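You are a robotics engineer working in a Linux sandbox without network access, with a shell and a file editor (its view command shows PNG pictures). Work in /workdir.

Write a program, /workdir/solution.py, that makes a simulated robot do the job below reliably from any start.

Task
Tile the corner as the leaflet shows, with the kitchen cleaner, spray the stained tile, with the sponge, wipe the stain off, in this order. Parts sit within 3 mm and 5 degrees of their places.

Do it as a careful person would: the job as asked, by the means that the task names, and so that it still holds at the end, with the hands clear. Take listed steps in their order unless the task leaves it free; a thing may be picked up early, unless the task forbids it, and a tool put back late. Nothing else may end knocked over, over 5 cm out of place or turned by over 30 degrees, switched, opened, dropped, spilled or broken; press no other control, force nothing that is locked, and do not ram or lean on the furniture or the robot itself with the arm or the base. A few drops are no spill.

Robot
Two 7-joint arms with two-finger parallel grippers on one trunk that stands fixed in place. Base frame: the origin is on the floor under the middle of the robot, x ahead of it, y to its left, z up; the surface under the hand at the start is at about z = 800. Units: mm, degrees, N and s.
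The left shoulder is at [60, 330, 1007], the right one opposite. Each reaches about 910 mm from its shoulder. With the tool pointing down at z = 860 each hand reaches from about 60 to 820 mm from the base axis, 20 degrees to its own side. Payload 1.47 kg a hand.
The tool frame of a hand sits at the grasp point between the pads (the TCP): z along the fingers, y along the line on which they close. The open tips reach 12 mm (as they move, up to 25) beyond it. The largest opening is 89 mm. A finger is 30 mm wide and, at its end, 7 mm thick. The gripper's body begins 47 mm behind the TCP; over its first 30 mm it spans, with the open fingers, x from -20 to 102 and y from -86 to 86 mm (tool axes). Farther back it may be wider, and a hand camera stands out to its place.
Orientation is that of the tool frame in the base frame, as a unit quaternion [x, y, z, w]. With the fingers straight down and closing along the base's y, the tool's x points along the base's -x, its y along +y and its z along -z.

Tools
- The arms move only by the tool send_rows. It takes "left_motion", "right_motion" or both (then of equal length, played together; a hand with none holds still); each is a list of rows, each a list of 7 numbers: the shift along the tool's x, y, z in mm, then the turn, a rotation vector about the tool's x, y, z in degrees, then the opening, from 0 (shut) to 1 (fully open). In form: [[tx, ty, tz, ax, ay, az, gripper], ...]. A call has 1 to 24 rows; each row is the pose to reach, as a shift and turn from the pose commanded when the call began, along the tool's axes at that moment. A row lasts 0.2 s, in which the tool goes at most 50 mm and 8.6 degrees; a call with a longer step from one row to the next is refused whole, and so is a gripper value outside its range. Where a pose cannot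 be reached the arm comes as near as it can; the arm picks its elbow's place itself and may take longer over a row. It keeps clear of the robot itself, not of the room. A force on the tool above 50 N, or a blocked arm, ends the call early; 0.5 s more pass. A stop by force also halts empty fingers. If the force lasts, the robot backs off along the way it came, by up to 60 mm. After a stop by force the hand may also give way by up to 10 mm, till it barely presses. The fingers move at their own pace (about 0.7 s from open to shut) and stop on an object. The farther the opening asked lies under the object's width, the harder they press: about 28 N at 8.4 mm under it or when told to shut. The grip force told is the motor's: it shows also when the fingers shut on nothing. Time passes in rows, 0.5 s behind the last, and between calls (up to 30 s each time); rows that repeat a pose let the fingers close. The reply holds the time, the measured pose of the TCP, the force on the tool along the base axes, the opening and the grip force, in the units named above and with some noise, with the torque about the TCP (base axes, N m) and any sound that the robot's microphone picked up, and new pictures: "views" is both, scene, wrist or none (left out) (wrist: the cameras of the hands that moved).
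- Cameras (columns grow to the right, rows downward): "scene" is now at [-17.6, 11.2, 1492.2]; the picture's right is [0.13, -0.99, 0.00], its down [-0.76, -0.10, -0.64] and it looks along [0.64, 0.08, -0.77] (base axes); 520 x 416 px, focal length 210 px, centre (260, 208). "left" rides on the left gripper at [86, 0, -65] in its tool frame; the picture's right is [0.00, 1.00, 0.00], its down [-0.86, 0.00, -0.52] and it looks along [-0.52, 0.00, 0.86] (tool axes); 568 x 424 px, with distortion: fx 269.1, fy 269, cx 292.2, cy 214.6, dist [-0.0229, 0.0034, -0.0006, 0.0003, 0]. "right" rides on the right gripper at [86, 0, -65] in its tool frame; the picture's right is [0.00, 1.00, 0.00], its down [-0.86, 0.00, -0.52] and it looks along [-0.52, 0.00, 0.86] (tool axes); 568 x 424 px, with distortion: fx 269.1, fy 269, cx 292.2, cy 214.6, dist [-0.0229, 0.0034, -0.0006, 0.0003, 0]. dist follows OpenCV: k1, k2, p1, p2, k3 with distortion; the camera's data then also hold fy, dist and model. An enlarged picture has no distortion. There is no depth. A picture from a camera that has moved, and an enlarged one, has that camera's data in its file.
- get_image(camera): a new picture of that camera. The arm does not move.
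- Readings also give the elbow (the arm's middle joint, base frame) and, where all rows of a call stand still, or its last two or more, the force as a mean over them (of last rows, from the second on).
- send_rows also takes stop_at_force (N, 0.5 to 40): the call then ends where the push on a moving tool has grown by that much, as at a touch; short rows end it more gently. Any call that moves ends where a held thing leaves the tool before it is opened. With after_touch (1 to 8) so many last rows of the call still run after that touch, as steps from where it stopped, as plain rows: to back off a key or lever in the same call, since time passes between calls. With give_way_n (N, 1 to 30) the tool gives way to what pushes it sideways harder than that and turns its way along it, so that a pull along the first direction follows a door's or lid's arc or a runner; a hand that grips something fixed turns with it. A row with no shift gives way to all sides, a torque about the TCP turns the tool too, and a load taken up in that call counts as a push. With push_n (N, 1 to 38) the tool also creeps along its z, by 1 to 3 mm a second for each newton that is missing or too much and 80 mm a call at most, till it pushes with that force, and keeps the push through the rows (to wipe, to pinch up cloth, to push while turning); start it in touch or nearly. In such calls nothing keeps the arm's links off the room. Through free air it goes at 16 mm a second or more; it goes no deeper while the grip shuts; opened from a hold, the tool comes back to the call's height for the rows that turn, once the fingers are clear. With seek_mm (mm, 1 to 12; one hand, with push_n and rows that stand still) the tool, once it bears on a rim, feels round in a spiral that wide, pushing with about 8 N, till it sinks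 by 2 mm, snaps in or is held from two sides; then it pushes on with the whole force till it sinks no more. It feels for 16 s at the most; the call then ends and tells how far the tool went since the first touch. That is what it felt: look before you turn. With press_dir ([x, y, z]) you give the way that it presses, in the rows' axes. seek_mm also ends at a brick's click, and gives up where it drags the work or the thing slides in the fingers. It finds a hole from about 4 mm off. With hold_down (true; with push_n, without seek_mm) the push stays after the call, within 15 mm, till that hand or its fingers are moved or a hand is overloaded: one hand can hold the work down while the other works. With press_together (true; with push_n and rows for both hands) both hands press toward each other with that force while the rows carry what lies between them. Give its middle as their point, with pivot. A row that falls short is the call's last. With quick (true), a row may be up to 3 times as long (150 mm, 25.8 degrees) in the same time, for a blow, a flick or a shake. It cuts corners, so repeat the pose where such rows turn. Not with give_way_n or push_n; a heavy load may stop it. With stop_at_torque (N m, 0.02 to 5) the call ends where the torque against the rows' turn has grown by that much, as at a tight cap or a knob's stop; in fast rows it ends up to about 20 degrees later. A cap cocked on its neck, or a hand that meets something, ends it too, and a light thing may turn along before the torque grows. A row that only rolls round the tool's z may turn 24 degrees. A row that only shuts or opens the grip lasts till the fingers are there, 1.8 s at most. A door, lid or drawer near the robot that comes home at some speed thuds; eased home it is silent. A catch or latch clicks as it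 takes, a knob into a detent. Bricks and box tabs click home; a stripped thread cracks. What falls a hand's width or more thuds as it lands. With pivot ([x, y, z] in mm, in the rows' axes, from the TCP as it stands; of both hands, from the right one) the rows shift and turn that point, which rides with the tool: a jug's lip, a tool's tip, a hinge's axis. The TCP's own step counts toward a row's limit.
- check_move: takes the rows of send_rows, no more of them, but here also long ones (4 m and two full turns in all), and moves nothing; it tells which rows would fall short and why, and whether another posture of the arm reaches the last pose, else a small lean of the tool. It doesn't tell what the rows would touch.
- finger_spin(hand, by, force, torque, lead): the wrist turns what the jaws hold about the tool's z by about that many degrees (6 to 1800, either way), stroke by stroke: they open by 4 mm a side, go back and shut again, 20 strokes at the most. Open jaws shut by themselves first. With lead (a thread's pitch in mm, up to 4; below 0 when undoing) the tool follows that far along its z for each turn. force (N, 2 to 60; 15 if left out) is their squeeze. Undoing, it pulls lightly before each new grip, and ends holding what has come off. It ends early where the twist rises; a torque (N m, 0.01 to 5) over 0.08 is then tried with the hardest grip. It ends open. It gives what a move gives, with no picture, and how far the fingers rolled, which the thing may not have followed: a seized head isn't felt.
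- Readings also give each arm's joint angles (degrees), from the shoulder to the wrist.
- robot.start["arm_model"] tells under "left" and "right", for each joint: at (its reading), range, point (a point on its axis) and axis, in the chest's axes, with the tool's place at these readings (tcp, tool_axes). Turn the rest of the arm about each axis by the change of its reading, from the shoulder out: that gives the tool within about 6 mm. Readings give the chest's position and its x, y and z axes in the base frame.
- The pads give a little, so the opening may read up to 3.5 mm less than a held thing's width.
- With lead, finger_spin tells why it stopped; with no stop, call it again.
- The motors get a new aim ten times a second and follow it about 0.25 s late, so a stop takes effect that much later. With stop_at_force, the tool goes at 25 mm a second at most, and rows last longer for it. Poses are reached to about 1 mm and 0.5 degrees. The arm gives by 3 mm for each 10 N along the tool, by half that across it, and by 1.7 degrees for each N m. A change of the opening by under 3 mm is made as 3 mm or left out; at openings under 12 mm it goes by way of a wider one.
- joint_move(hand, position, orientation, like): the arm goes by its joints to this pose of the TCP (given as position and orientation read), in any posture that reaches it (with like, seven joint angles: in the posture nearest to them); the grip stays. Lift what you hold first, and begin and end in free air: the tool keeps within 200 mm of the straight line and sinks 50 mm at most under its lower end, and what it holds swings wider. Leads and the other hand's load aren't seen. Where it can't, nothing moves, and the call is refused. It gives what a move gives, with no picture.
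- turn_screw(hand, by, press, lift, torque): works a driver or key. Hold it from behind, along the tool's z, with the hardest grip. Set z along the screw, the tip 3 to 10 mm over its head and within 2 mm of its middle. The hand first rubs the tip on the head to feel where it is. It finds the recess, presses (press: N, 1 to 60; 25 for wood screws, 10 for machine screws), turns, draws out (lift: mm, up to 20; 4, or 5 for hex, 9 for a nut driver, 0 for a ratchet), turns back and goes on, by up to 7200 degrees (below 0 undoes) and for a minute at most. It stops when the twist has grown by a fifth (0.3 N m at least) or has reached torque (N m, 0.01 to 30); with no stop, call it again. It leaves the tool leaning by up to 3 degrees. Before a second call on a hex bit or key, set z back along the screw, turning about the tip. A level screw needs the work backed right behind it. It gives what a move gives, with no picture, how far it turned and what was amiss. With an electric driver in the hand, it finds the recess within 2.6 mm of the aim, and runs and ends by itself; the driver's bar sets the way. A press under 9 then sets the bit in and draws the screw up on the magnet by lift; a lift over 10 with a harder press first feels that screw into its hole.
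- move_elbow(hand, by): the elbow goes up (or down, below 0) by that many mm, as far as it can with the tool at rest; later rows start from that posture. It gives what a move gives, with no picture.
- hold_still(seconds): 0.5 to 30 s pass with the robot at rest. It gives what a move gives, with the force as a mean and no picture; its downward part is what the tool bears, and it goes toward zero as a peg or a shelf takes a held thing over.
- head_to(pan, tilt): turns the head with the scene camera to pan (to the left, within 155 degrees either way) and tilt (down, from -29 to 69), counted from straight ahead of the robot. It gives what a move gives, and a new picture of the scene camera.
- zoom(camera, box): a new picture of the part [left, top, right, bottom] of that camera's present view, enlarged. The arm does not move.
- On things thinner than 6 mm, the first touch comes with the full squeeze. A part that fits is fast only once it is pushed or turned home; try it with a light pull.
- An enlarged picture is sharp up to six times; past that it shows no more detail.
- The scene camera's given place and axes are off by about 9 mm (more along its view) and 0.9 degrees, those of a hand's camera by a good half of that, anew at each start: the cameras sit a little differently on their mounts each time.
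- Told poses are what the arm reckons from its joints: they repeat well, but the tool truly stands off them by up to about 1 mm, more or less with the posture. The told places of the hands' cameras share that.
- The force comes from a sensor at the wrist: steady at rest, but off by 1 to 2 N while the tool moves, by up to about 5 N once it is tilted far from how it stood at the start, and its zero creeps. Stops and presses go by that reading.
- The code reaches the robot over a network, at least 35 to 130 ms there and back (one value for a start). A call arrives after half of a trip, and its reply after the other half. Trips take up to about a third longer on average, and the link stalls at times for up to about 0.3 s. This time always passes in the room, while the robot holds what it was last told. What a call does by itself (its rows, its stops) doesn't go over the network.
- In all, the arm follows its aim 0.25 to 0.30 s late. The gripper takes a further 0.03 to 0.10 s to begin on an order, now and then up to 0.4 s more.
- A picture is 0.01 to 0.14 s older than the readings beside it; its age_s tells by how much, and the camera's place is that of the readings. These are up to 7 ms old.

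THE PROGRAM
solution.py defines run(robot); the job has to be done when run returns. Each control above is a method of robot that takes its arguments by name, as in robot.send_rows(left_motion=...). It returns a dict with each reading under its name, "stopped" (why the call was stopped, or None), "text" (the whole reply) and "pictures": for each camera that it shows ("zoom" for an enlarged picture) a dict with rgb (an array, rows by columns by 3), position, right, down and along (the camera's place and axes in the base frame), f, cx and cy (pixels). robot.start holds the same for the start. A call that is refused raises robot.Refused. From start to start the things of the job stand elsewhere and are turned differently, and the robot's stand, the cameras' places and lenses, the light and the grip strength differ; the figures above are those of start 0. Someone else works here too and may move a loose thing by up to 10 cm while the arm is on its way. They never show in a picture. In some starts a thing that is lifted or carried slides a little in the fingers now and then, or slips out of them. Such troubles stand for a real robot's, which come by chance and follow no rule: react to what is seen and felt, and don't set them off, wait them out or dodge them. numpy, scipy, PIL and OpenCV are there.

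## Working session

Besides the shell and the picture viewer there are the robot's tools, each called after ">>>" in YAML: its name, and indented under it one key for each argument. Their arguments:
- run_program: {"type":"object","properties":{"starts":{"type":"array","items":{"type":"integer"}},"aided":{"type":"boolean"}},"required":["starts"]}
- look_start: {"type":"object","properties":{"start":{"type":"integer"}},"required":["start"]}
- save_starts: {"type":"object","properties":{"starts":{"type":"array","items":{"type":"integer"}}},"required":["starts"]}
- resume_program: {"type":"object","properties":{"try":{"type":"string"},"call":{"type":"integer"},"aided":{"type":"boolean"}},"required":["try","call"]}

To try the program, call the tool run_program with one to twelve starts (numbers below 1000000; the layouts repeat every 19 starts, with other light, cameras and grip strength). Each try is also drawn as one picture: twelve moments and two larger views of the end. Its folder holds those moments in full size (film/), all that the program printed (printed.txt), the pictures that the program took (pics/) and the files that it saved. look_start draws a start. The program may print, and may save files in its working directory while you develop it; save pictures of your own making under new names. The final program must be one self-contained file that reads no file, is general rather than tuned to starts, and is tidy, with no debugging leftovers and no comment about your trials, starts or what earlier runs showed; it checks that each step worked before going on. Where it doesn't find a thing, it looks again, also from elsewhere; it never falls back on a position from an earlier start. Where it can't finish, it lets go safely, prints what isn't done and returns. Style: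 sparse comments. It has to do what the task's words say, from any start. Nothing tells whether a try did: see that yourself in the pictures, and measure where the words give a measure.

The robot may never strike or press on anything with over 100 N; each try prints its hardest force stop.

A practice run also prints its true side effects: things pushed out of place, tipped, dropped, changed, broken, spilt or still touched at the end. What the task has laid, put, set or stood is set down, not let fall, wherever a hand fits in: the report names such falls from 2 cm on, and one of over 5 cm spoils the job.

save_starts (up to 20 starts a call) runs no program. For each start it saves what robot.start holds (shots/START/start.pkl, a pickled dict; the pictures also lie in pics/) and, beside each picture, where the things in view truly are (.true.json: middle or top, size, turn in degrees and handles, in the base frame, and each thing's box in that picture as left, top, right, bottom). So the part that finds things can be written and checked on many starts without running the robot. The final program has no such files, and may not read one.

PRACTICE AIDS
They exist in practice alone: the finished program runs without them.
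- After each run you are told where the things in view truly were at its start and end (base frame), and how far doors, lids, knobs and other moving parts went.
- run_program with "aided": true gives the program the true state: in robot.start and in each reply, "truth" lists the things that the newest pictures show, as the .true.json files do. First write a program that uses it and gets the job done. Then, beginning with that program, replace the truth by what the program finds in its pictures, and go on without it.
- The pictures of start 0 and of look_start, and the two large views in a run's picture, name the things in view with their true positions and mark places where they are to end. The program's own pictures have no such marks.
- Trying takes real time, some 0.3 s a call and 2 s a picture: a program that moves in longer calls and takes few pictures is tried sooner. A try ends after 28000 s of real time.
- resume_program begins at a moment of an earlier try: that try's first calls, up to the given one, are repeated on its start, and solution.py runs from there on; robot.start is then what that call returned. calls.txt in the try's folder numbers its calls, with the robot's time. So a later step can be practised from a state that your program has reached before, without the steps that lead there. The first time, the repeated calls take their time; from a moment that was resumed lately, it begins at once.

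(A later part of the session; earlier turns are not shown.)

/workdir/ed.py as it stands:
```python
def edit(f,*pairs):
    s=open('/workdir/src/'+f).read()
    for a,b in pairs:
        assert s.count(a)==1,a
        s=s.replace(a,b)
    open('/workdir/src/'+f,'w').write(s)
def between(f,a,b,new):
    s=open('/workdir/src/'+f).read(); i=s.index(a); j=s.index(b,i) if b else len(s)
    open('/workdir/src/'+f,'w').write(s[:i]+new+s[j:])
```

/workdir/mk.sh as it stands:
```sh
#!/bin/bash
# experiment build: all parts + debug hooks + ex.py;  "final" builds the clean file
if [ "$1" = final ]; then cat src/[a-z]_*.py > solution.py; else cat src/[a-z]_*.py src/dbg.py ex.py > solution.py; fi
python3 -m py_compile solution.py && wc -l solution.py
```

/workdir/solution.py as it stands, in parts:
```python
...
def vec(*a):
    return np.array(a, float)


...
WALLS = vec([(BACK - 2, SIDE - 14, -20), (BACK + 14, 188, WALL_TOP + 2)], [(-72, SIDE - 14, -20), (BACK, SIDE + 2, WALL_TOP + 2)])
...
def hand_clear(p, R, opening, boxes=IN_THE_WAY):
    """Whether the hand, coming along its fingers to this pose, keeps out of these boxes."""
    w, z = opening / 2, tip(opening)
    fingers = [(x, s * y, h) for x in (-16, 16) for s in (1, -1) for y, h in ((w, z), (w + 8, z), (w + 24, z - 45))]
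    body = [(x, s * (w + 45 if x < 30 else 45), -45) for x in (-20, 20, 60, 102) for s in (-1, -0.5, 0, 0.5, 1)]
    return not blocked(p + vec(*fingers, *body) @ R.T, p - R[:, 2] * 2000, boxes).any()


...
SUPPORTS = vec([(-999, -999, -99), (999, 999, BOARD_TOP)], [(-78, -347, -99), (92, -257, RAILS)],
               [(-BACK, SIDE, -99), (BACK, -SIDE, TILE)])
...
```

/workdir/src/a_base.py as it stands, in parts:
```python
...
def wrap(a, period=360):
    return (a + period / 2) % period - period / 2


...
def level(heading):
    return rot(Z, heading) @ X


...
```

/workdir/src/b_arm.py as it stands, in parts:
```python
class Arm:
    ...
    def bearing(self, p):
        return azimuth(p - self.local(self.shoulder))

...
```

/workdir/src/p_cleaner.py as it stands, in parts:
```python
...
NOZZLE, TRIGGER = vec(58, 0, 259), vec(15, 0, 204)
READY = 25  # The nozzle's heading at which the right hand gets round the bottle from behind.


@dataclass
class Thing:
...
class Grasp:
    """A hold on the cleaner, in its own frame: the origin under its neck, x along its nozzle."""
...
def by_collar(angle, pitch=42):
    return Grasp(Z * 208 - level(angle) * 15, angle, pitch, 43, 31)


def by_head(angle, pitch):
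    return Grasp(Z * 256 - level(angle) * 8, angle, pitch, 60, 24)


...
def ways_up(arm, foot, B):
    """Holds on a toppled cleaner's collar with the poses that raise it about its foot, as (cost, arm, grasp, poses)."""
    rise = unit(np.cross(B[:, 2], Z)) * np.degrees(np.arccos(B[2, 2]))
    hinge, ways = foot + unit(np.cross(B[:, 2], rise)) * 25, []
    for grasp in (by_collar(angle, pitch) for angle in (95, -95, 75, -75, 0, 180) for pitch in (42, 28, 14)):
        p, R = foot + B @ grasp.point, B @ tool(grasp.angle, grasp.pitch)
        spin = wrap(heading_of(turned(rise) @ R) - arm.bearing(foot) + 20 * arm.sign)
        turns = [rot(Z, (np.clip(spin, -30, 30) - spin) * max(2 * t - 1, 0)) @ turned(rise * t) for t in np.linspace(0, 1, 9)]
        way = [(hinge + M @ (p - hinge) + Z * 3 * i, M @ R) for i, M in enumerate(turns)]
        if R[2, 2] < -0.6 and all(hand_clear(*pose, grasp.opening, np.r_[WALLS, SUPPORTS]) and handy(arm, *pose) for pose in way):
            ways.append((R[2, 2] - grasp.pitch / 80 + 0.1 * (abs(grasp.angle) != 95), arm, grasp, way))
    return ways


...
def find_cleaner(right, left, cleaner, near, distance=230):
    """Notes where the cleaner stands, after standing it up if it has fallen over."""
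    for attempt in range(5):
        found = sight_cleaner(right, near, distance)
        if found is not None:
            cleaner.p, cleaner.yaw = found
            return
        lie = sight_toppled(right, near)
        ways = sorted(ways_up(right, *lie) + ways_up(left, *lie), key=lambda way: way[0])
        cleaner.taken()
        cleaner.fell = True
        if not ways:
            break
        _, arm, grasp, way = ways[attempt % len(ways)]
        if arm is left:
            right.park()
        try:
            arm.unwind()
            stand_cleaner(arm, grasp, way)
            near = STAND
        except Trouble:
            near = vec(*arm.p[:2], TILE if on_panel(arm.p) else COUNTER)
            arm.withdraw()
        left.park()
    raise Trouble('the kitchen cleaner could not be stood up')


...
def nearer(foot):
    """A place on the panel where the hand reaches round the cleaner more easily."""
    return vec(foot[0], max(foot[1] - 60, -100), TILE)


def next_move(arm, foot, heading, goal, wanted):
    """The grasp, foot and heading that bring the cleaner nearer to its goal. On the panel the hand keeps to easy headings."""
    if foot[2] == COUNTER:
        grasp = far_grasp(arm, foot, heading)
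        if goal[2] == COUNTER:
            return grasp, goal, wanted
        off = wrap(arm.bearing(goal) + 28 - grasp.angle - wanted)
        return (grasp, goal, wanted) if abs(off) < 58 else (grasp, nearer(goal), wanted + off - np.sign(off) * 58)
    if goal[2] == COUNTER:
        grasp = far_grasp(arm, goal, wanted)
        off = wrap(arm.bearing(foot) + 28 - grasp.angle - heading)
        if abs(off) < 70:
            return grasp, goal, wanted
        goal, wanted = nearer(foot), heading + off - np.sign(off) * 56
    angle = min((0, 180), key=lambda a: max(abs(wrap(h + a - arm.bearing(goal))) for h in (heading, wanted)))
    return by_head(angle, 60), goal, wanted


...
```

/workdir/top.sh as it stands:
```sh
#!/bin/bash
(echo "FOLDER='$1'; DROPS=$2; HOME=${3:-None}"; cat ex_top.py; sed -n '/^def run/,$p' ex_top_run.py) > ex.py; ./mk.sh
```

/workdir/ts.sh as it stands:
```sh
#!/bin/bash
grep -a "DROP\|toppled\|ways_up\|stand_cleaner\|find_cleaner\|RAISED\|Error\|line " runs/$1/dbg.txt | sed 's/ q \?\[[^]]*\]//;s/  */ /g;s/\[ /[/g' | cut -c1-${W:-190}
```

View /workdir/runs/121_start304/film.png

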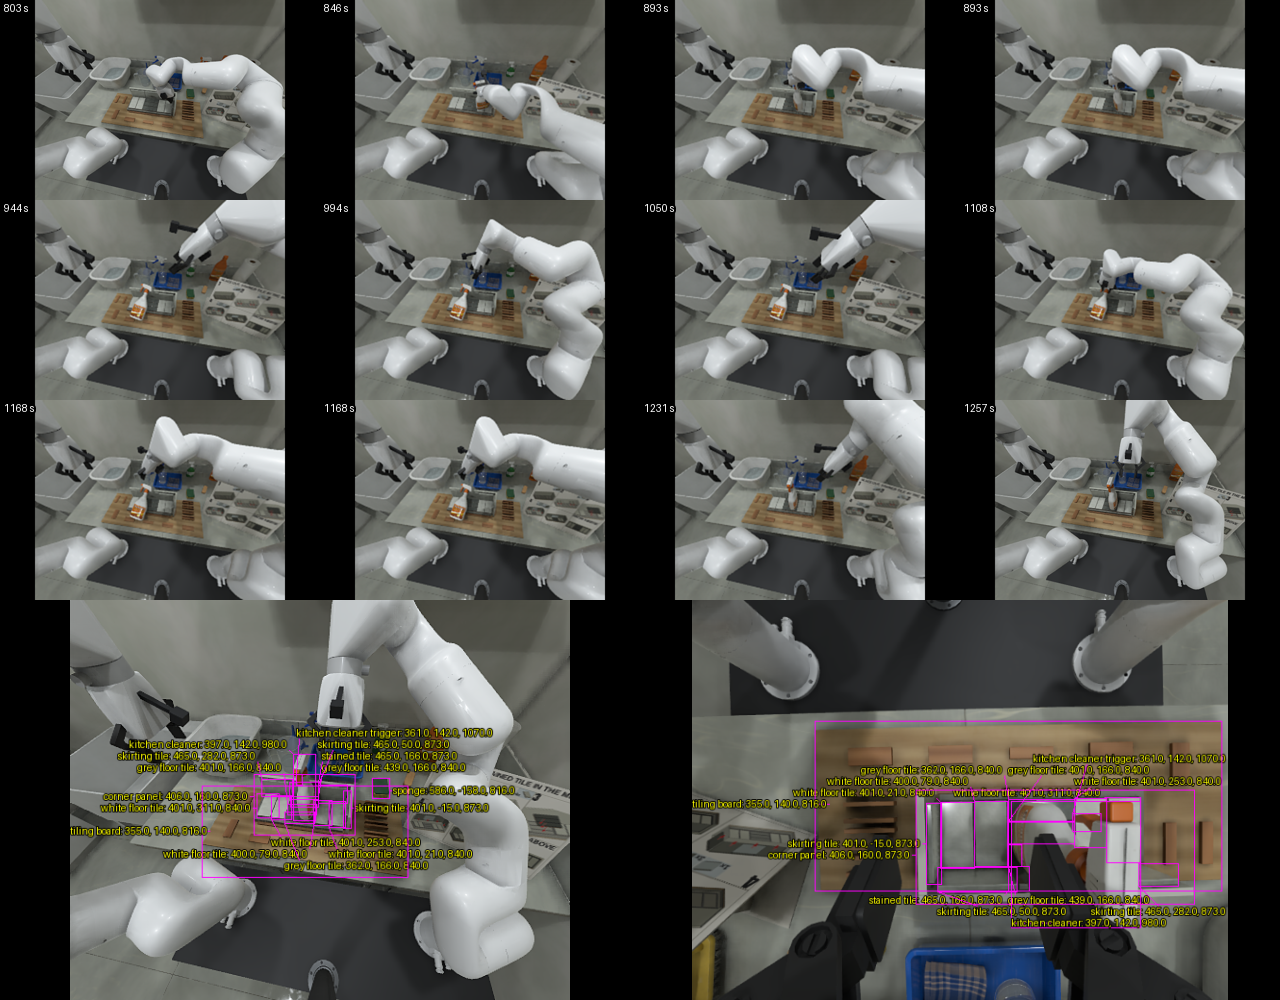

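```bash
cd /workdir && python3 - <<'E'
from ed import *
edit('p_cleaner.py',("""    return Grasp(Z * 208 - level(angle) * 15, angle, pitch, 43, 31)""","""    return Grasp(Z * (199.6 + pitch / 5) - level(angle) * 15, angle, pitch, 43, 31)"""),
("""    for grasp in (by_collar(angle, pitch) for angle in (95, -95, 75, -75, 0, 180) for pitch in (42, 28, 14)):
""","""    for side, (angle, pitch) in product((1, -1), ((95, 42), (95, 28), (95, 14), (78, 22), (110, 22), (78, 5), (110, 5))):
        grasp = by_collar(side * angle, pitch)
"""),
("""            ways.append((R[2, 2] - grasp.pitch / 80 + 0.1 * (abs(grasp.angle) != 95), arm, grasp, way))""",
"""            ways.append((R[2, 2] - pitch / 80 + abs(angle - 95) / 80, arm, grasp, way))"""),
("""    angle = min((0, 180), key=lambda a: max(abs(wrap(h + a - arm.bearing(goal))) for h in (heading, wanted)))
    return by_head(angle, 60), goal, wanted
""","""    strain, angle = min((max(abs(wrap(h + a - arm.bearing(goal))) for h in (heading, wanted)), a) for a in (0, 180))
    if strain > 110:
        off = wrap(heading - arm.bearing(goal))
        angle, goal, wanted = 180 * (abs(off) > 90), nearer(goal), arm.bearing(goal) + 90 * np.sign(off)
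    return by_head(angle, 60), goal, wanted
"""))
E
grep -ah "carry_cleaner" runs/114_start*/dbg.txt runs/091_start*/dbg.txt | awk '{print $2,$3,$4}' | sort | uniq -c | sort -k3,3n -k4 | awk '{printf "%s ", $0} NR%4==0{print ""}'; ./top.sh 114_start304 "[('home',3,6),('home',6,10)]" "(380,-414,102)"
```

```text
      1 angle -95 101->113       1 angle -95 102->117       1 angle -95 104->113       1 angle -95 106->109 
      1 angle -95 111->98       1 angle -95 112->106       1 angle -95 115->101       1 angle -95 115->104 
      2 angle -95 115->94       1 angle -95 119->102       2 angle -95 94->113       1 angle -95 98->109 
      2 angle 0 -30->25       1 angle 0 -31->25       1 angle 0 -42->25       2 angle 0 -44->25 
      3 angle 0 -45->25       1 angle 0 -46->25       2 angle 0 109->25       3 angle 0 112->25 
      1 angle 0 113->25       1 angle 0 116->25       1 angle 0 24->-48       2 angle 0 25->-30 
      1 angle 0 25->-31       1 angle 0 25->-47       2 angle 0 25->-48       1 angle 0 25->115 
      1 angle 0 26->-44       1 angle 0 26->-47       1 angle 0 26->-48       2 angle 0 26->111 
      3 angle 0 26->115       1 angle 0 26->119       1 angle 95 -61->25       1 angle 95 -84->25 
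      1 angle 95 -90->25       1 angle 95 -92->25       1 angle 95 -94->25       1 angle 95 -95->25 
      1 angle 95 22->-61       1 angle 95 25->-84       1 angle 95 25->-90       1 angle 95 26->-94 
      1 angle 95 27->-95       1 angle 95 28->-92       1 angle 180 -166->-46       2 angle 180 -177->-45 
      1 angle 180 -43->162       1 angle 180 -46->-177       1 angle 180 -46->143       1 angle 180 -47->-177 
      1 angle 180 -47->177       1 angle 180 -48->-166       1 angle 180 -48->134       1 angle 180 134->-46 
      1 angle 180 143->-45       1 angle 180 162->-42       1 angle 180 177->-46 2055 solution.py
```

>>> resume_program:
  try: "117_start304"
  call: 481
  aided: true

```text
start 304: the program ran to its end; ended at 2043 s after 486 calls; force stops 0; side effects: sprayer tipped; sprayer was pushed out of place; picture: runs/122_start304/film.png
truly, at the start (base frame, mm): white floor tile middle [285.0, 435.0, 824.0], turned 0.0 degrees; white floor tile middle [258.0, 305.0, 824.0], turned -90.0 degrees; white floor tile middle [258.0, 11.0, 824.0], turned -90.0 degrees; white floor tile middle [258.0, -136.0, 824.0], turned -90.0 degrees; grey floor tile middle [432.0, 415.0, 824.0], turned 0.0 degrees; grey floor tile middle [432.0, 485.0, 824.0], turned 0.0 degrees; grey floor tile middle [258.0, 158.0, 824.0], turned -90.0 degrees; skirting tile middle [479.0, -136.0, 863.0], turned -90.0 degrees; stained tile middle [335.0, -136.0, 863.0], turned -90.0 degrees; skirting tile middle [383.0, -136.0, 863.0], turned -90.0 degrees; skirting tile middle [431.0, -136.0, 863.0], turned -90.0 degrees; kitchen cleaner middle [779.0, -246.0, 935.0], turned -78.0 degrees; sponge middle [586.0, -158.0, 816.0]; corner panel middle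 [406.0, 160.0, 873.0], turned -90.0 degrees; blue nozzle middle [728.0, 173.0, 1068.0], turned to 0.0 degrees (shut 0.0, open 90.0); spray head middle [721.0, 122.0, 945.0], turned -97.0 degrees
truly, at the end (base frame, mm): white floor tile middle [401.0, 311.0, 840.0], turned 180.0 degrees; white floor tile middle [401.0, 253.0, 840.0], turned 180.0 degrees; white floor tile middle [401.0, 21.0, 840.0], turned 0.0 degrees; white floor tile middle [401.0, 79.0, 840.0], turned 0.0 degrees; grey floor tile middle [439.0, 166.0, 840.0], turned -90.0 degrees; grey floor tile middle [401.0, 166.0, 840.0], turned -90.0 degrees; grey floor tile middle [362.0, 166.0, 840.0], turned -90.0 degrees; skirting tile middle [401.0, -15.0, 873.0], turned 180.0 degrees; stained tile middle [465.0, 166.0, 873.0], turned -90.0 degrees; skirting tile middle [465.0, 282.0, 873.0], turned -90.0 degrees; skirting tile middle [465.0, 50.0, 873.0], turned -90.0 degrees; kitchen cleaner middle [662.0, 64.0, 853.0], turned -33.0 degrees; sponge middle [586.0, -158.0, 816.0]; tiling leaflet middle [419.0, -475.0, 933.0], turned -110.0 degrees
truly, parts that move: blue nozzle turns from 0 (shut) to 90 (open) degrees: 0 at the start, 0 to 0 on the way, 0 at the end; kitchen cleaner trigger turns from 0 (shut) to 20 (open) degrees: -0 at the start, -0 to -0 on the way, -0 at the end; blue trigger turns from 0 (shut) to 30 (open) degrees: -0 at the start, -0 to -0 on the way, -0 at the end; soap dispenser pump slides from 0 (shut) to 13 (open) mm: -0 at the start, -0 to -0 on the way, -0 at the end
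FAILED Trouble('the kitchen cleaner could not be stood up')
```

```bash
cd /workdir; ./ts.sh 122_start304 | grep -v "File"
```

```text
 sight_toppled foot [-140. 84.2 5.9] mid [-21.8 57.8 65.6] axis -14 tilt 64 noz [2.5 9.7 -0.2] TRUE [-19.9 58.2 63.7] y-104.0 t61 #16
 ways_up [(-1.15, 'r', -95, 14), (-1.04, 'r', -78, 22), (-0.77, 'r', -78, 5)]
 ways_up []
 stand_cleaner t1061.7
 find_cleaner [-3.2 -34.6 10. ] 178 TRUE [-5.2 -34.9 144.7] y-1.0 t0
 find_cleaner [-4.8 -100.9 10. ] 143 TRUE [-7.3 -99.9 144.7] y-37.0 t0
 find_cleaner [-11.2 -58.2 10. ] 26 TRUE [-8.2 -57.9 144.7] y-155.0 t0
 find_cleaner [-10. -102.2 10. ] 119 TRUE [-11.3 -100.9 144.7] y-60.0 t0
 DROP 6 [4.6 -134.9 348.7] 23 -95.0 42
 sight_toppled foot [-101.8 -93.2 27.3] mid [-90.5 41.2 19.4] axis 84 tilt 93 noz [-8.5 0.6 -5.3] TRUE [-91. 39.3 16.7] y-5.0 t92 #42
 ways_up [(-0.78, 'r', -78, 5), (-0.49, 'r', -110, 5)]
 ways_up [(-0.92, 'l', -78, 22)]
 stand_cleaner t1334.0
 find_cleaner [4.9 -78.1 10. ] 19 TRUE [7.7 -77.9 144.7] y-162.0 t0
 find_cleaner [6.9 -99.2 10. ] 117 TRUE [5.7 -97.9 144.7] y-63.0 t0
 DROP 9 [62.8 -172.8 347.9] 19 -95.0 42
 sight_toppled foot [192.6 -206.5 50.1] mid [263.3 -96.4 17. ] axis 56 tilt 104 noz [-8.4 4.9 -2.4] TRUE [261.7 -102.6 17.7] y-33.0 t106 #63
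 ways_up []
 ways_up [(-1.0, 'l', -95, 14), (-0.8, 'l', -78, 5)]
 stand_cleaner RAISED FellShort('the left arm could not reach its goal') [301.9 7.4 92.7] 1518.9
 sight_toppled foot [199.3 -202.3 63.9] mid [266.6 -93.6 20.6] axis 57 tilt 108 noz [-8.6 4.8 -1.8] TRUE [261.7 -102.6 17.7] y-33.0 t106 #77
 ways_up []
 ways_up [(-0.98, 'l', -95, 14)]
 stand_cleaner RAISED FellShort('the left arm could not reach its goal') [308.5 8.6 90.6] 1647.0
 sight_toppled foot [196. -204.5 56.2] mid [265.1 -94.7 18.7] axis 57 tilt 106 noz [-8.5 4.8 -2.3] TRUE [261.7 -102.6 17.7] y-33.0 t106 #91
 ways_up []
 ways_up [(-0.99, 'l', -95, 14)]
 stand_cleaner RAISED Slipped('the cleaner could not be taken') [304.4 8.5 85.6] 1773.9
 sight_toppled foot [196.1 -202.6 59.9] mid [265.4 -93.8 20.1] axis 56 tilt 107 noz [-8.5 4.8 -2.2] TRUE [261.7 -102.6 17.7] y-33.0 t106 #105
 ways_up []
 ways_up [(-0.99, 'l', -95, 14)]
 stand_cleaner RAISED Slipped('the cleaner could not be taken') [304.7 10.1 84.5] 1899.3
 sight_toppled foot [194.7 -207.6 44.7] mid [264.7 -96.5 13.3] axis 57 tilt 103 noz [-8.4 4.9 -2.4] TRUE [261.7 -102.6 17.7] y-33.0 t106 #119
 ways_up []
 ways_up [(-1.01, 'l', -95, 14), (-0.8, 'l', -78, 5)]
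 stand_cleaner RAISED Slipped('the cleaner could not be taken') [299.4 6.9 80.1] 2034.8
 find_cleaner RAISED Trouble('the kitchen cleaner could not be stood up') [-101.4 -615.7 364.6] 2024.9
 find_cleaner(arm, left, cleaner, near)
```

View /workdir/runs/122_start304/film.png

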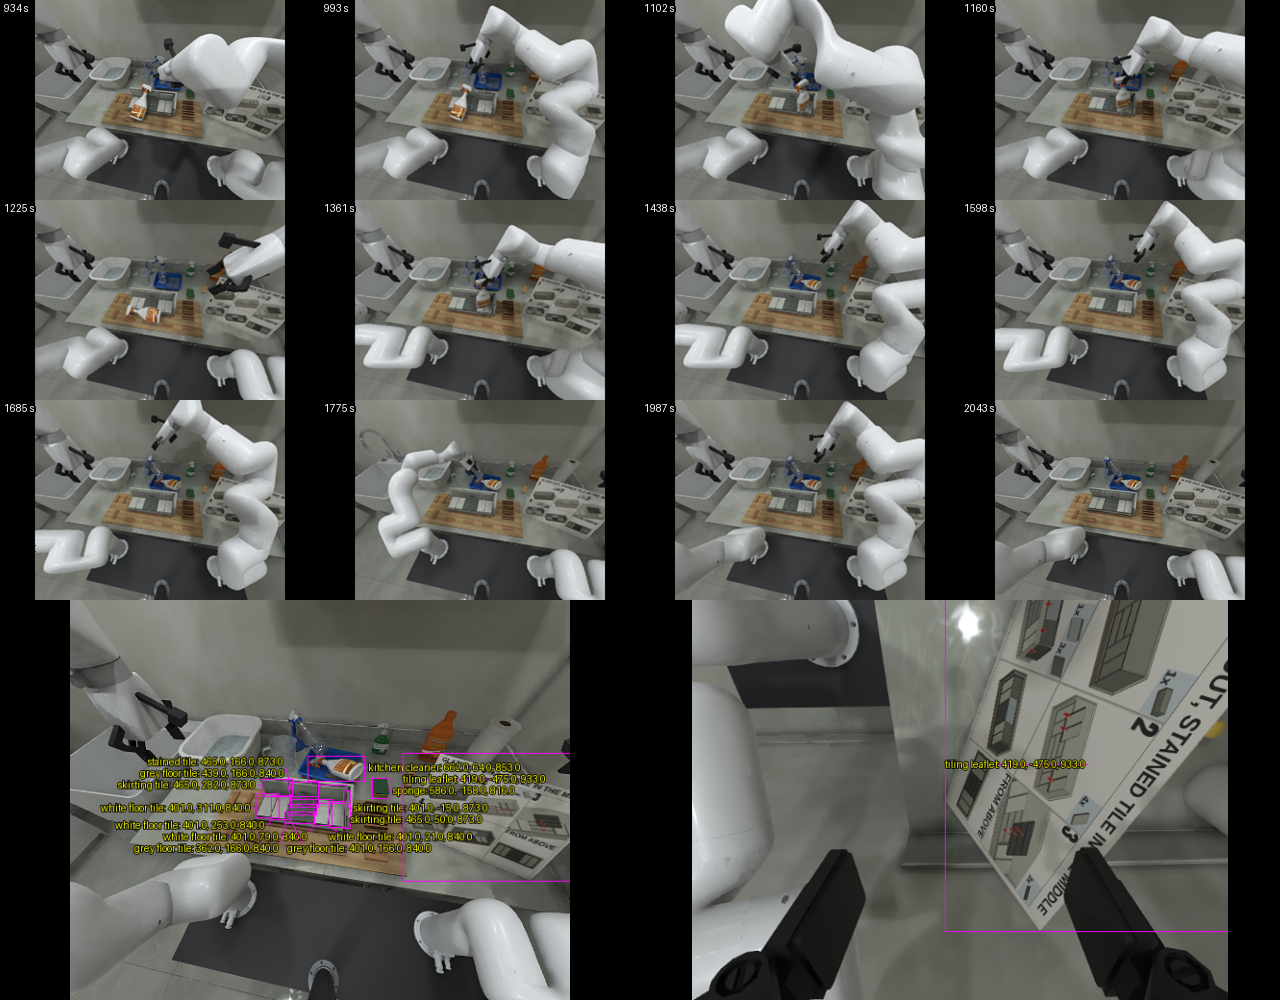

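```bash
cd /workdir && cat ex_all.py; sed -n 1,63p src/dbg.py | cut -c1-220; grep -n "def hand_clear" -A16 src/*.py | cut -d- -f3- | cut -c1-200; grep -n "^WALLS\|^IN_THE_WAY\|^BACK\|WALL_TOP =" src/*.py
```

```text
_run=run
for _n in 'tile_walls clean_tile find_work tile_floors spray_stain'.split(): _trace(_n,None,lambda r,A,*a,_n=_n:('TILED ' if _n=='tile_walls' else '')+qs(A))
def run(robot):
  try: _run(robot)
  except Exception as e:
    import traceback; print(traceback.format_exc()); _print('FAILED',repr(e))
  finally:
    _pk.dump(LOG,open('log.pkl','wb')); _pk.dump(QLOG,open('q.pkl','wb'))
import pickle as _pk, time as _tm
np.set_printoptions(precision=1,suppress=True,linewidth=190)
LOG=[]; TRUTH=[[]]
_out=open('dbg.txt','w'); _print=print
def print(*a,**k): _print(*a,**k,file=_out,flush=True)
def _look(self):
    rep=self.robot.get_image(camera=self.side); TRUTH[0]=rep.get('truth') or []
    LOG.append(dict(side=self.side,pic=rep['pictures'][self.side],p=self.p,R=self.R,width=self.width,origin=self.origin,axes=self.axes,mount=self.mount,neutral=self.neutral,truth=rep.get('truth'),tag=TAG[-1],clock=self.r
    return View(self,rep['pictures'][self.side])
Arm.look=_look
TAG=['']
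def _fmt(r):
    if isinstance(r,(tuple,list)): return '('+' '.join(_fmt(x) for x in r)+')'
    if isinstance(r,np.ndarray): return str(r) if r.ndim==1 else 'R'
    if isinstance(r,(float,np.floating)): return f'{r:.2f}'
    return str(r) if isinstance(r,(int,bool,str,np.bool_,type(None))) else type(r).__name__
def _trace(name,owner=None,show=None):
    f=getattr(owner,name) if owner else globals().get(name)
    if f is None: return
    def g(*a,**k):
        TAG.append(name)
        try: r=f(*a,**k)
        except Exception as e:
            A=a[0]; print(' '*len(TAG)+name,'RAISED',repr(e),*([A.p,'q',np.round(A.reply[A.side+'_joint angles']).astype(int).tolist(),A.reply['clock']] if isinstance(A,Arm) else [])); raise
        finally: TAG.pop()
        print(' '*len(TAG)+name,show(r,*a,**k) if show else _fmt(r)); return r
    setattr(owner,name,g) if owner else globals().__setitem__(name,g)
def tr(A,name,near):
    ts=[t for t in A.robot.get_image(camera=A.side).get('truth') or [] if name in t['name']]
    if ts:
        t=min(ts,key=lambda t:np.linalg.norm(A.local(t['centre'])-near)); return f"TRUE {A.local(t['centre'])-near} {t.get('yaw')} {t.get('tilt')} {t.get('foot_top_z')}"
def qs(A): return 'q'+str(np.round(A.reply[A.side+'_joint angles']).astype(int).tolist()).replace(' ','')+f" t{A.reply['clock']}"
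_feel=Arm.feel
def _f(self,way,expected,*a,**k):
    s=self.aim; TAG.append('feel')
    try: r=_feel(self,way,expected,*a,**k)
    finally: TAG.pop()
    if TAG[-1]!='probe': print(' '*len(TAG)+f' feel {bool(r)} {(self.p-s)@way-expected:.1f}',end='')
    return r
Arm.feel=_f
_trace('probe',Arm,lambda r,A,p,*a,**k:f'{_fmt(r)} for {p}')
_trace('register',None,lambda r,A,*a:f'{r} {A.side} {A.origin} {azimuth(A.axes[:,0]):.2f} {A.mount} {qs(A)}')
_trace('spot_panel'); _trace('loose_tiles'); _trace('pick_tile',None,lambda r,A,*a:f'{A.p} w {A.width} {qs(A)}')
_trace('lay_tile',None,lambda r,A,*a:qs(A)); _trace('seat_tile'); _trace('tile_floor',None,lambda r,A,*a:f'{r.middle} ======')
for _n in 'spot_standing stain spot_sponge spot_cleaner seat_skirting sight_skirting'.split(): _trace(_n)
_trace('pick_skirting',None,lambda r,A,*a:f'{_fmt(r)} w {A.width} {qs(A)}'); _trace('stand_skirting',None,lambda r,A,s,*a:f'{s.foot} {qs(A)}')
_touch=Arm.touch
def _to(self,goal,*a,**k):
    r=_touch(self,goal,*a,**k)
    if TAG[-1] in ('stand_skirting','pick_tile','pick_skirting','rack_tile','shove_fallen') and (r or TAG[-1] in ('stand_skirting','rack_tile','shove_fallen')): print(' '*len(TAG)+f' touch {bool(r)} {self.p-goal} F{self.
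    return r
Arm.touch=_to
def prep(robot):
    if 'arm_model' not in robot.start:
        s=_pk.load(open('/workdir/shots/10/start.pkl','rb'))
        for k in ('arm_model','chest axes','chest position'): robot.start[k]=s[k]
VERB=[0]
_follow=Arm.follow
def _fo(self,way,*a,**k):
    r=_follow(self,way,*a,**k)
    if VERB[0]: print('      .',r,self.p,'F',self.force,'w',self.width,'M',self.reply[self.side+'_moment'])
    return r
Arm.follow=_fo
src/d_panel.py:14:def hand_clear(p, R, opening, boxes=IN_THE_WAY):
    """Whether the hand, coming along its fingers to this pose, keeps out of these boxes."""
    w, z = opening / 2, tip(opening)
    fingers = [(x, s * y, h) for x in (-16, 16) for s in (1, -1) for y, h in ((w, z), (w + 8, z), (w + 24, z - 45))]
    body = [(x, s * (w + 45 if x < 30 else 45), -45) for x in (-20, 20, 60, 102) for s in (-1, -0.5, 0, 0.5, 1)]
    return not blocked(p + vec(*fingers, *body) @ R.T, p - R[:, 2] * 2000, boxes).any()


def rib_points(spacing):
    points, along = [], []
    for a, b in RIBS:
        length = np.linalg.norm(b - a)
        for s in np.arange(6, length - 5, spacing):
            points.append(a + (b - a) * s / length)
            along.append(unit(b - a))
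    return vec(*points), vec(*along)

src/d_panel.py:2:PITCH, RIB, BACK, SIDE, WALL_TOP = 116, 5, 69.2, -185, 101
src/d_panel.py:3:WALLS = vec([(BACK - 2, SIDE - 14, -20), (BACK + 14, 188, WALL_TOP + 2)], [(-72, SIDE - 14, -20), (BACK, SIDE + 2, WALL_TOP + 2)])
src/d_panel.py:4:IN_THE_WAY = vec([(BACK - 2, SIDE, -40), (BACK + 90, 190, WALL_TOP + 2)], [(-75, -362, -40), (BACK + 90, SIDE + 2, WALL_TOP + 2)],
```

>>> look_start:
  start: 325

```text
clock: 0.0
left_position: [371.8, 124.7, 1107.4]
left_orientation: [-0.001, 1.0, 0.001, 0.0]
left_ft_force: [0.0, 0.0, 0.0]
left_moment: [0.0, 0.0, 0.0]
left_width: 88.7
left_finger_force: 0.1
left_joint angles: [52.9, -20.6, -15.4, 113.6, -5.5, 86.4, -141.2]
left_elbow: [36.9, 382.9, 1298.9]
right_position: [330.3, -211.2, 1133.2]
right_orientation: [0.001, 1.0, 0.0, 0.0]
right_ft_force: [0.0, 0.0, 0.0]
right_moment: [0.0, 0.0, 0.0]
right_width: 88.7
right_finger_force: 0.1
right_joint angles: [63.8, -38.7, -24.6, 119.0, -15.2, 96.7, -137.6]
right_elbow: [15.1, -471.1, 1266.0]
chest position: [-0.1, -0.0, 1006.8]
chest axes: [[1.0, -0.0002, 0.0], [0.0002, 1.0, 0.0], [0.0, 0.0, 1.0]]
pictures: runs/123_start325/pics/000_scene.png, runs/123_start325/pics/000_right.png, runs/123_start325/pics/000_left.png
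```

```bash
cd /workdir && python3 - <<'E'
from ed import *
edit('p_cleaner.py',("""READY = 25  # The nozzle's heading at which the right hand gets round the bottle from behind.
""","""READY = 25  # The nozzle's heading at which the right hand gets round the bottle from behind.
# The panel, the board, the tray behind them and the leaflet.
SURROUNDINGS = vec(*WALLS, *SUPPORTS, [(160, -290, -99), (999, 999, 250)], [(-35, -999, -99), (150, -425, 240)])
"""),
("hand_clear(*pose, grasp.opening, np.r_[WALLS, SUPPORTS])","hand_clear(*pose, grasp.opening, SURROUNDINGS)"),
("    for attempt in range(5):\n        found = sight_cleaner","    for attempt in range(4):\n        found = sight_cleaner"))
E
cat ex_top.py | head -3; (echo "import random; DROPS=[(random.SystemRandom().choice(['out','home']),2,5)]"; cat ex_top.py; cat ex_all.py) > ex.py; ./mk.sh; grep -n "^DROPS\|^import random" solution.py
```

```text
_rng=np.random.default_rng()
def true_cleaner(A):
    ts=[t for t in TRUTH[0] if t['name']=='kitchen cleaner']
2057 solution.py
2026:import random; DROPS=[(random.SystemRandom().choice(['out','home']),2,5)]
```

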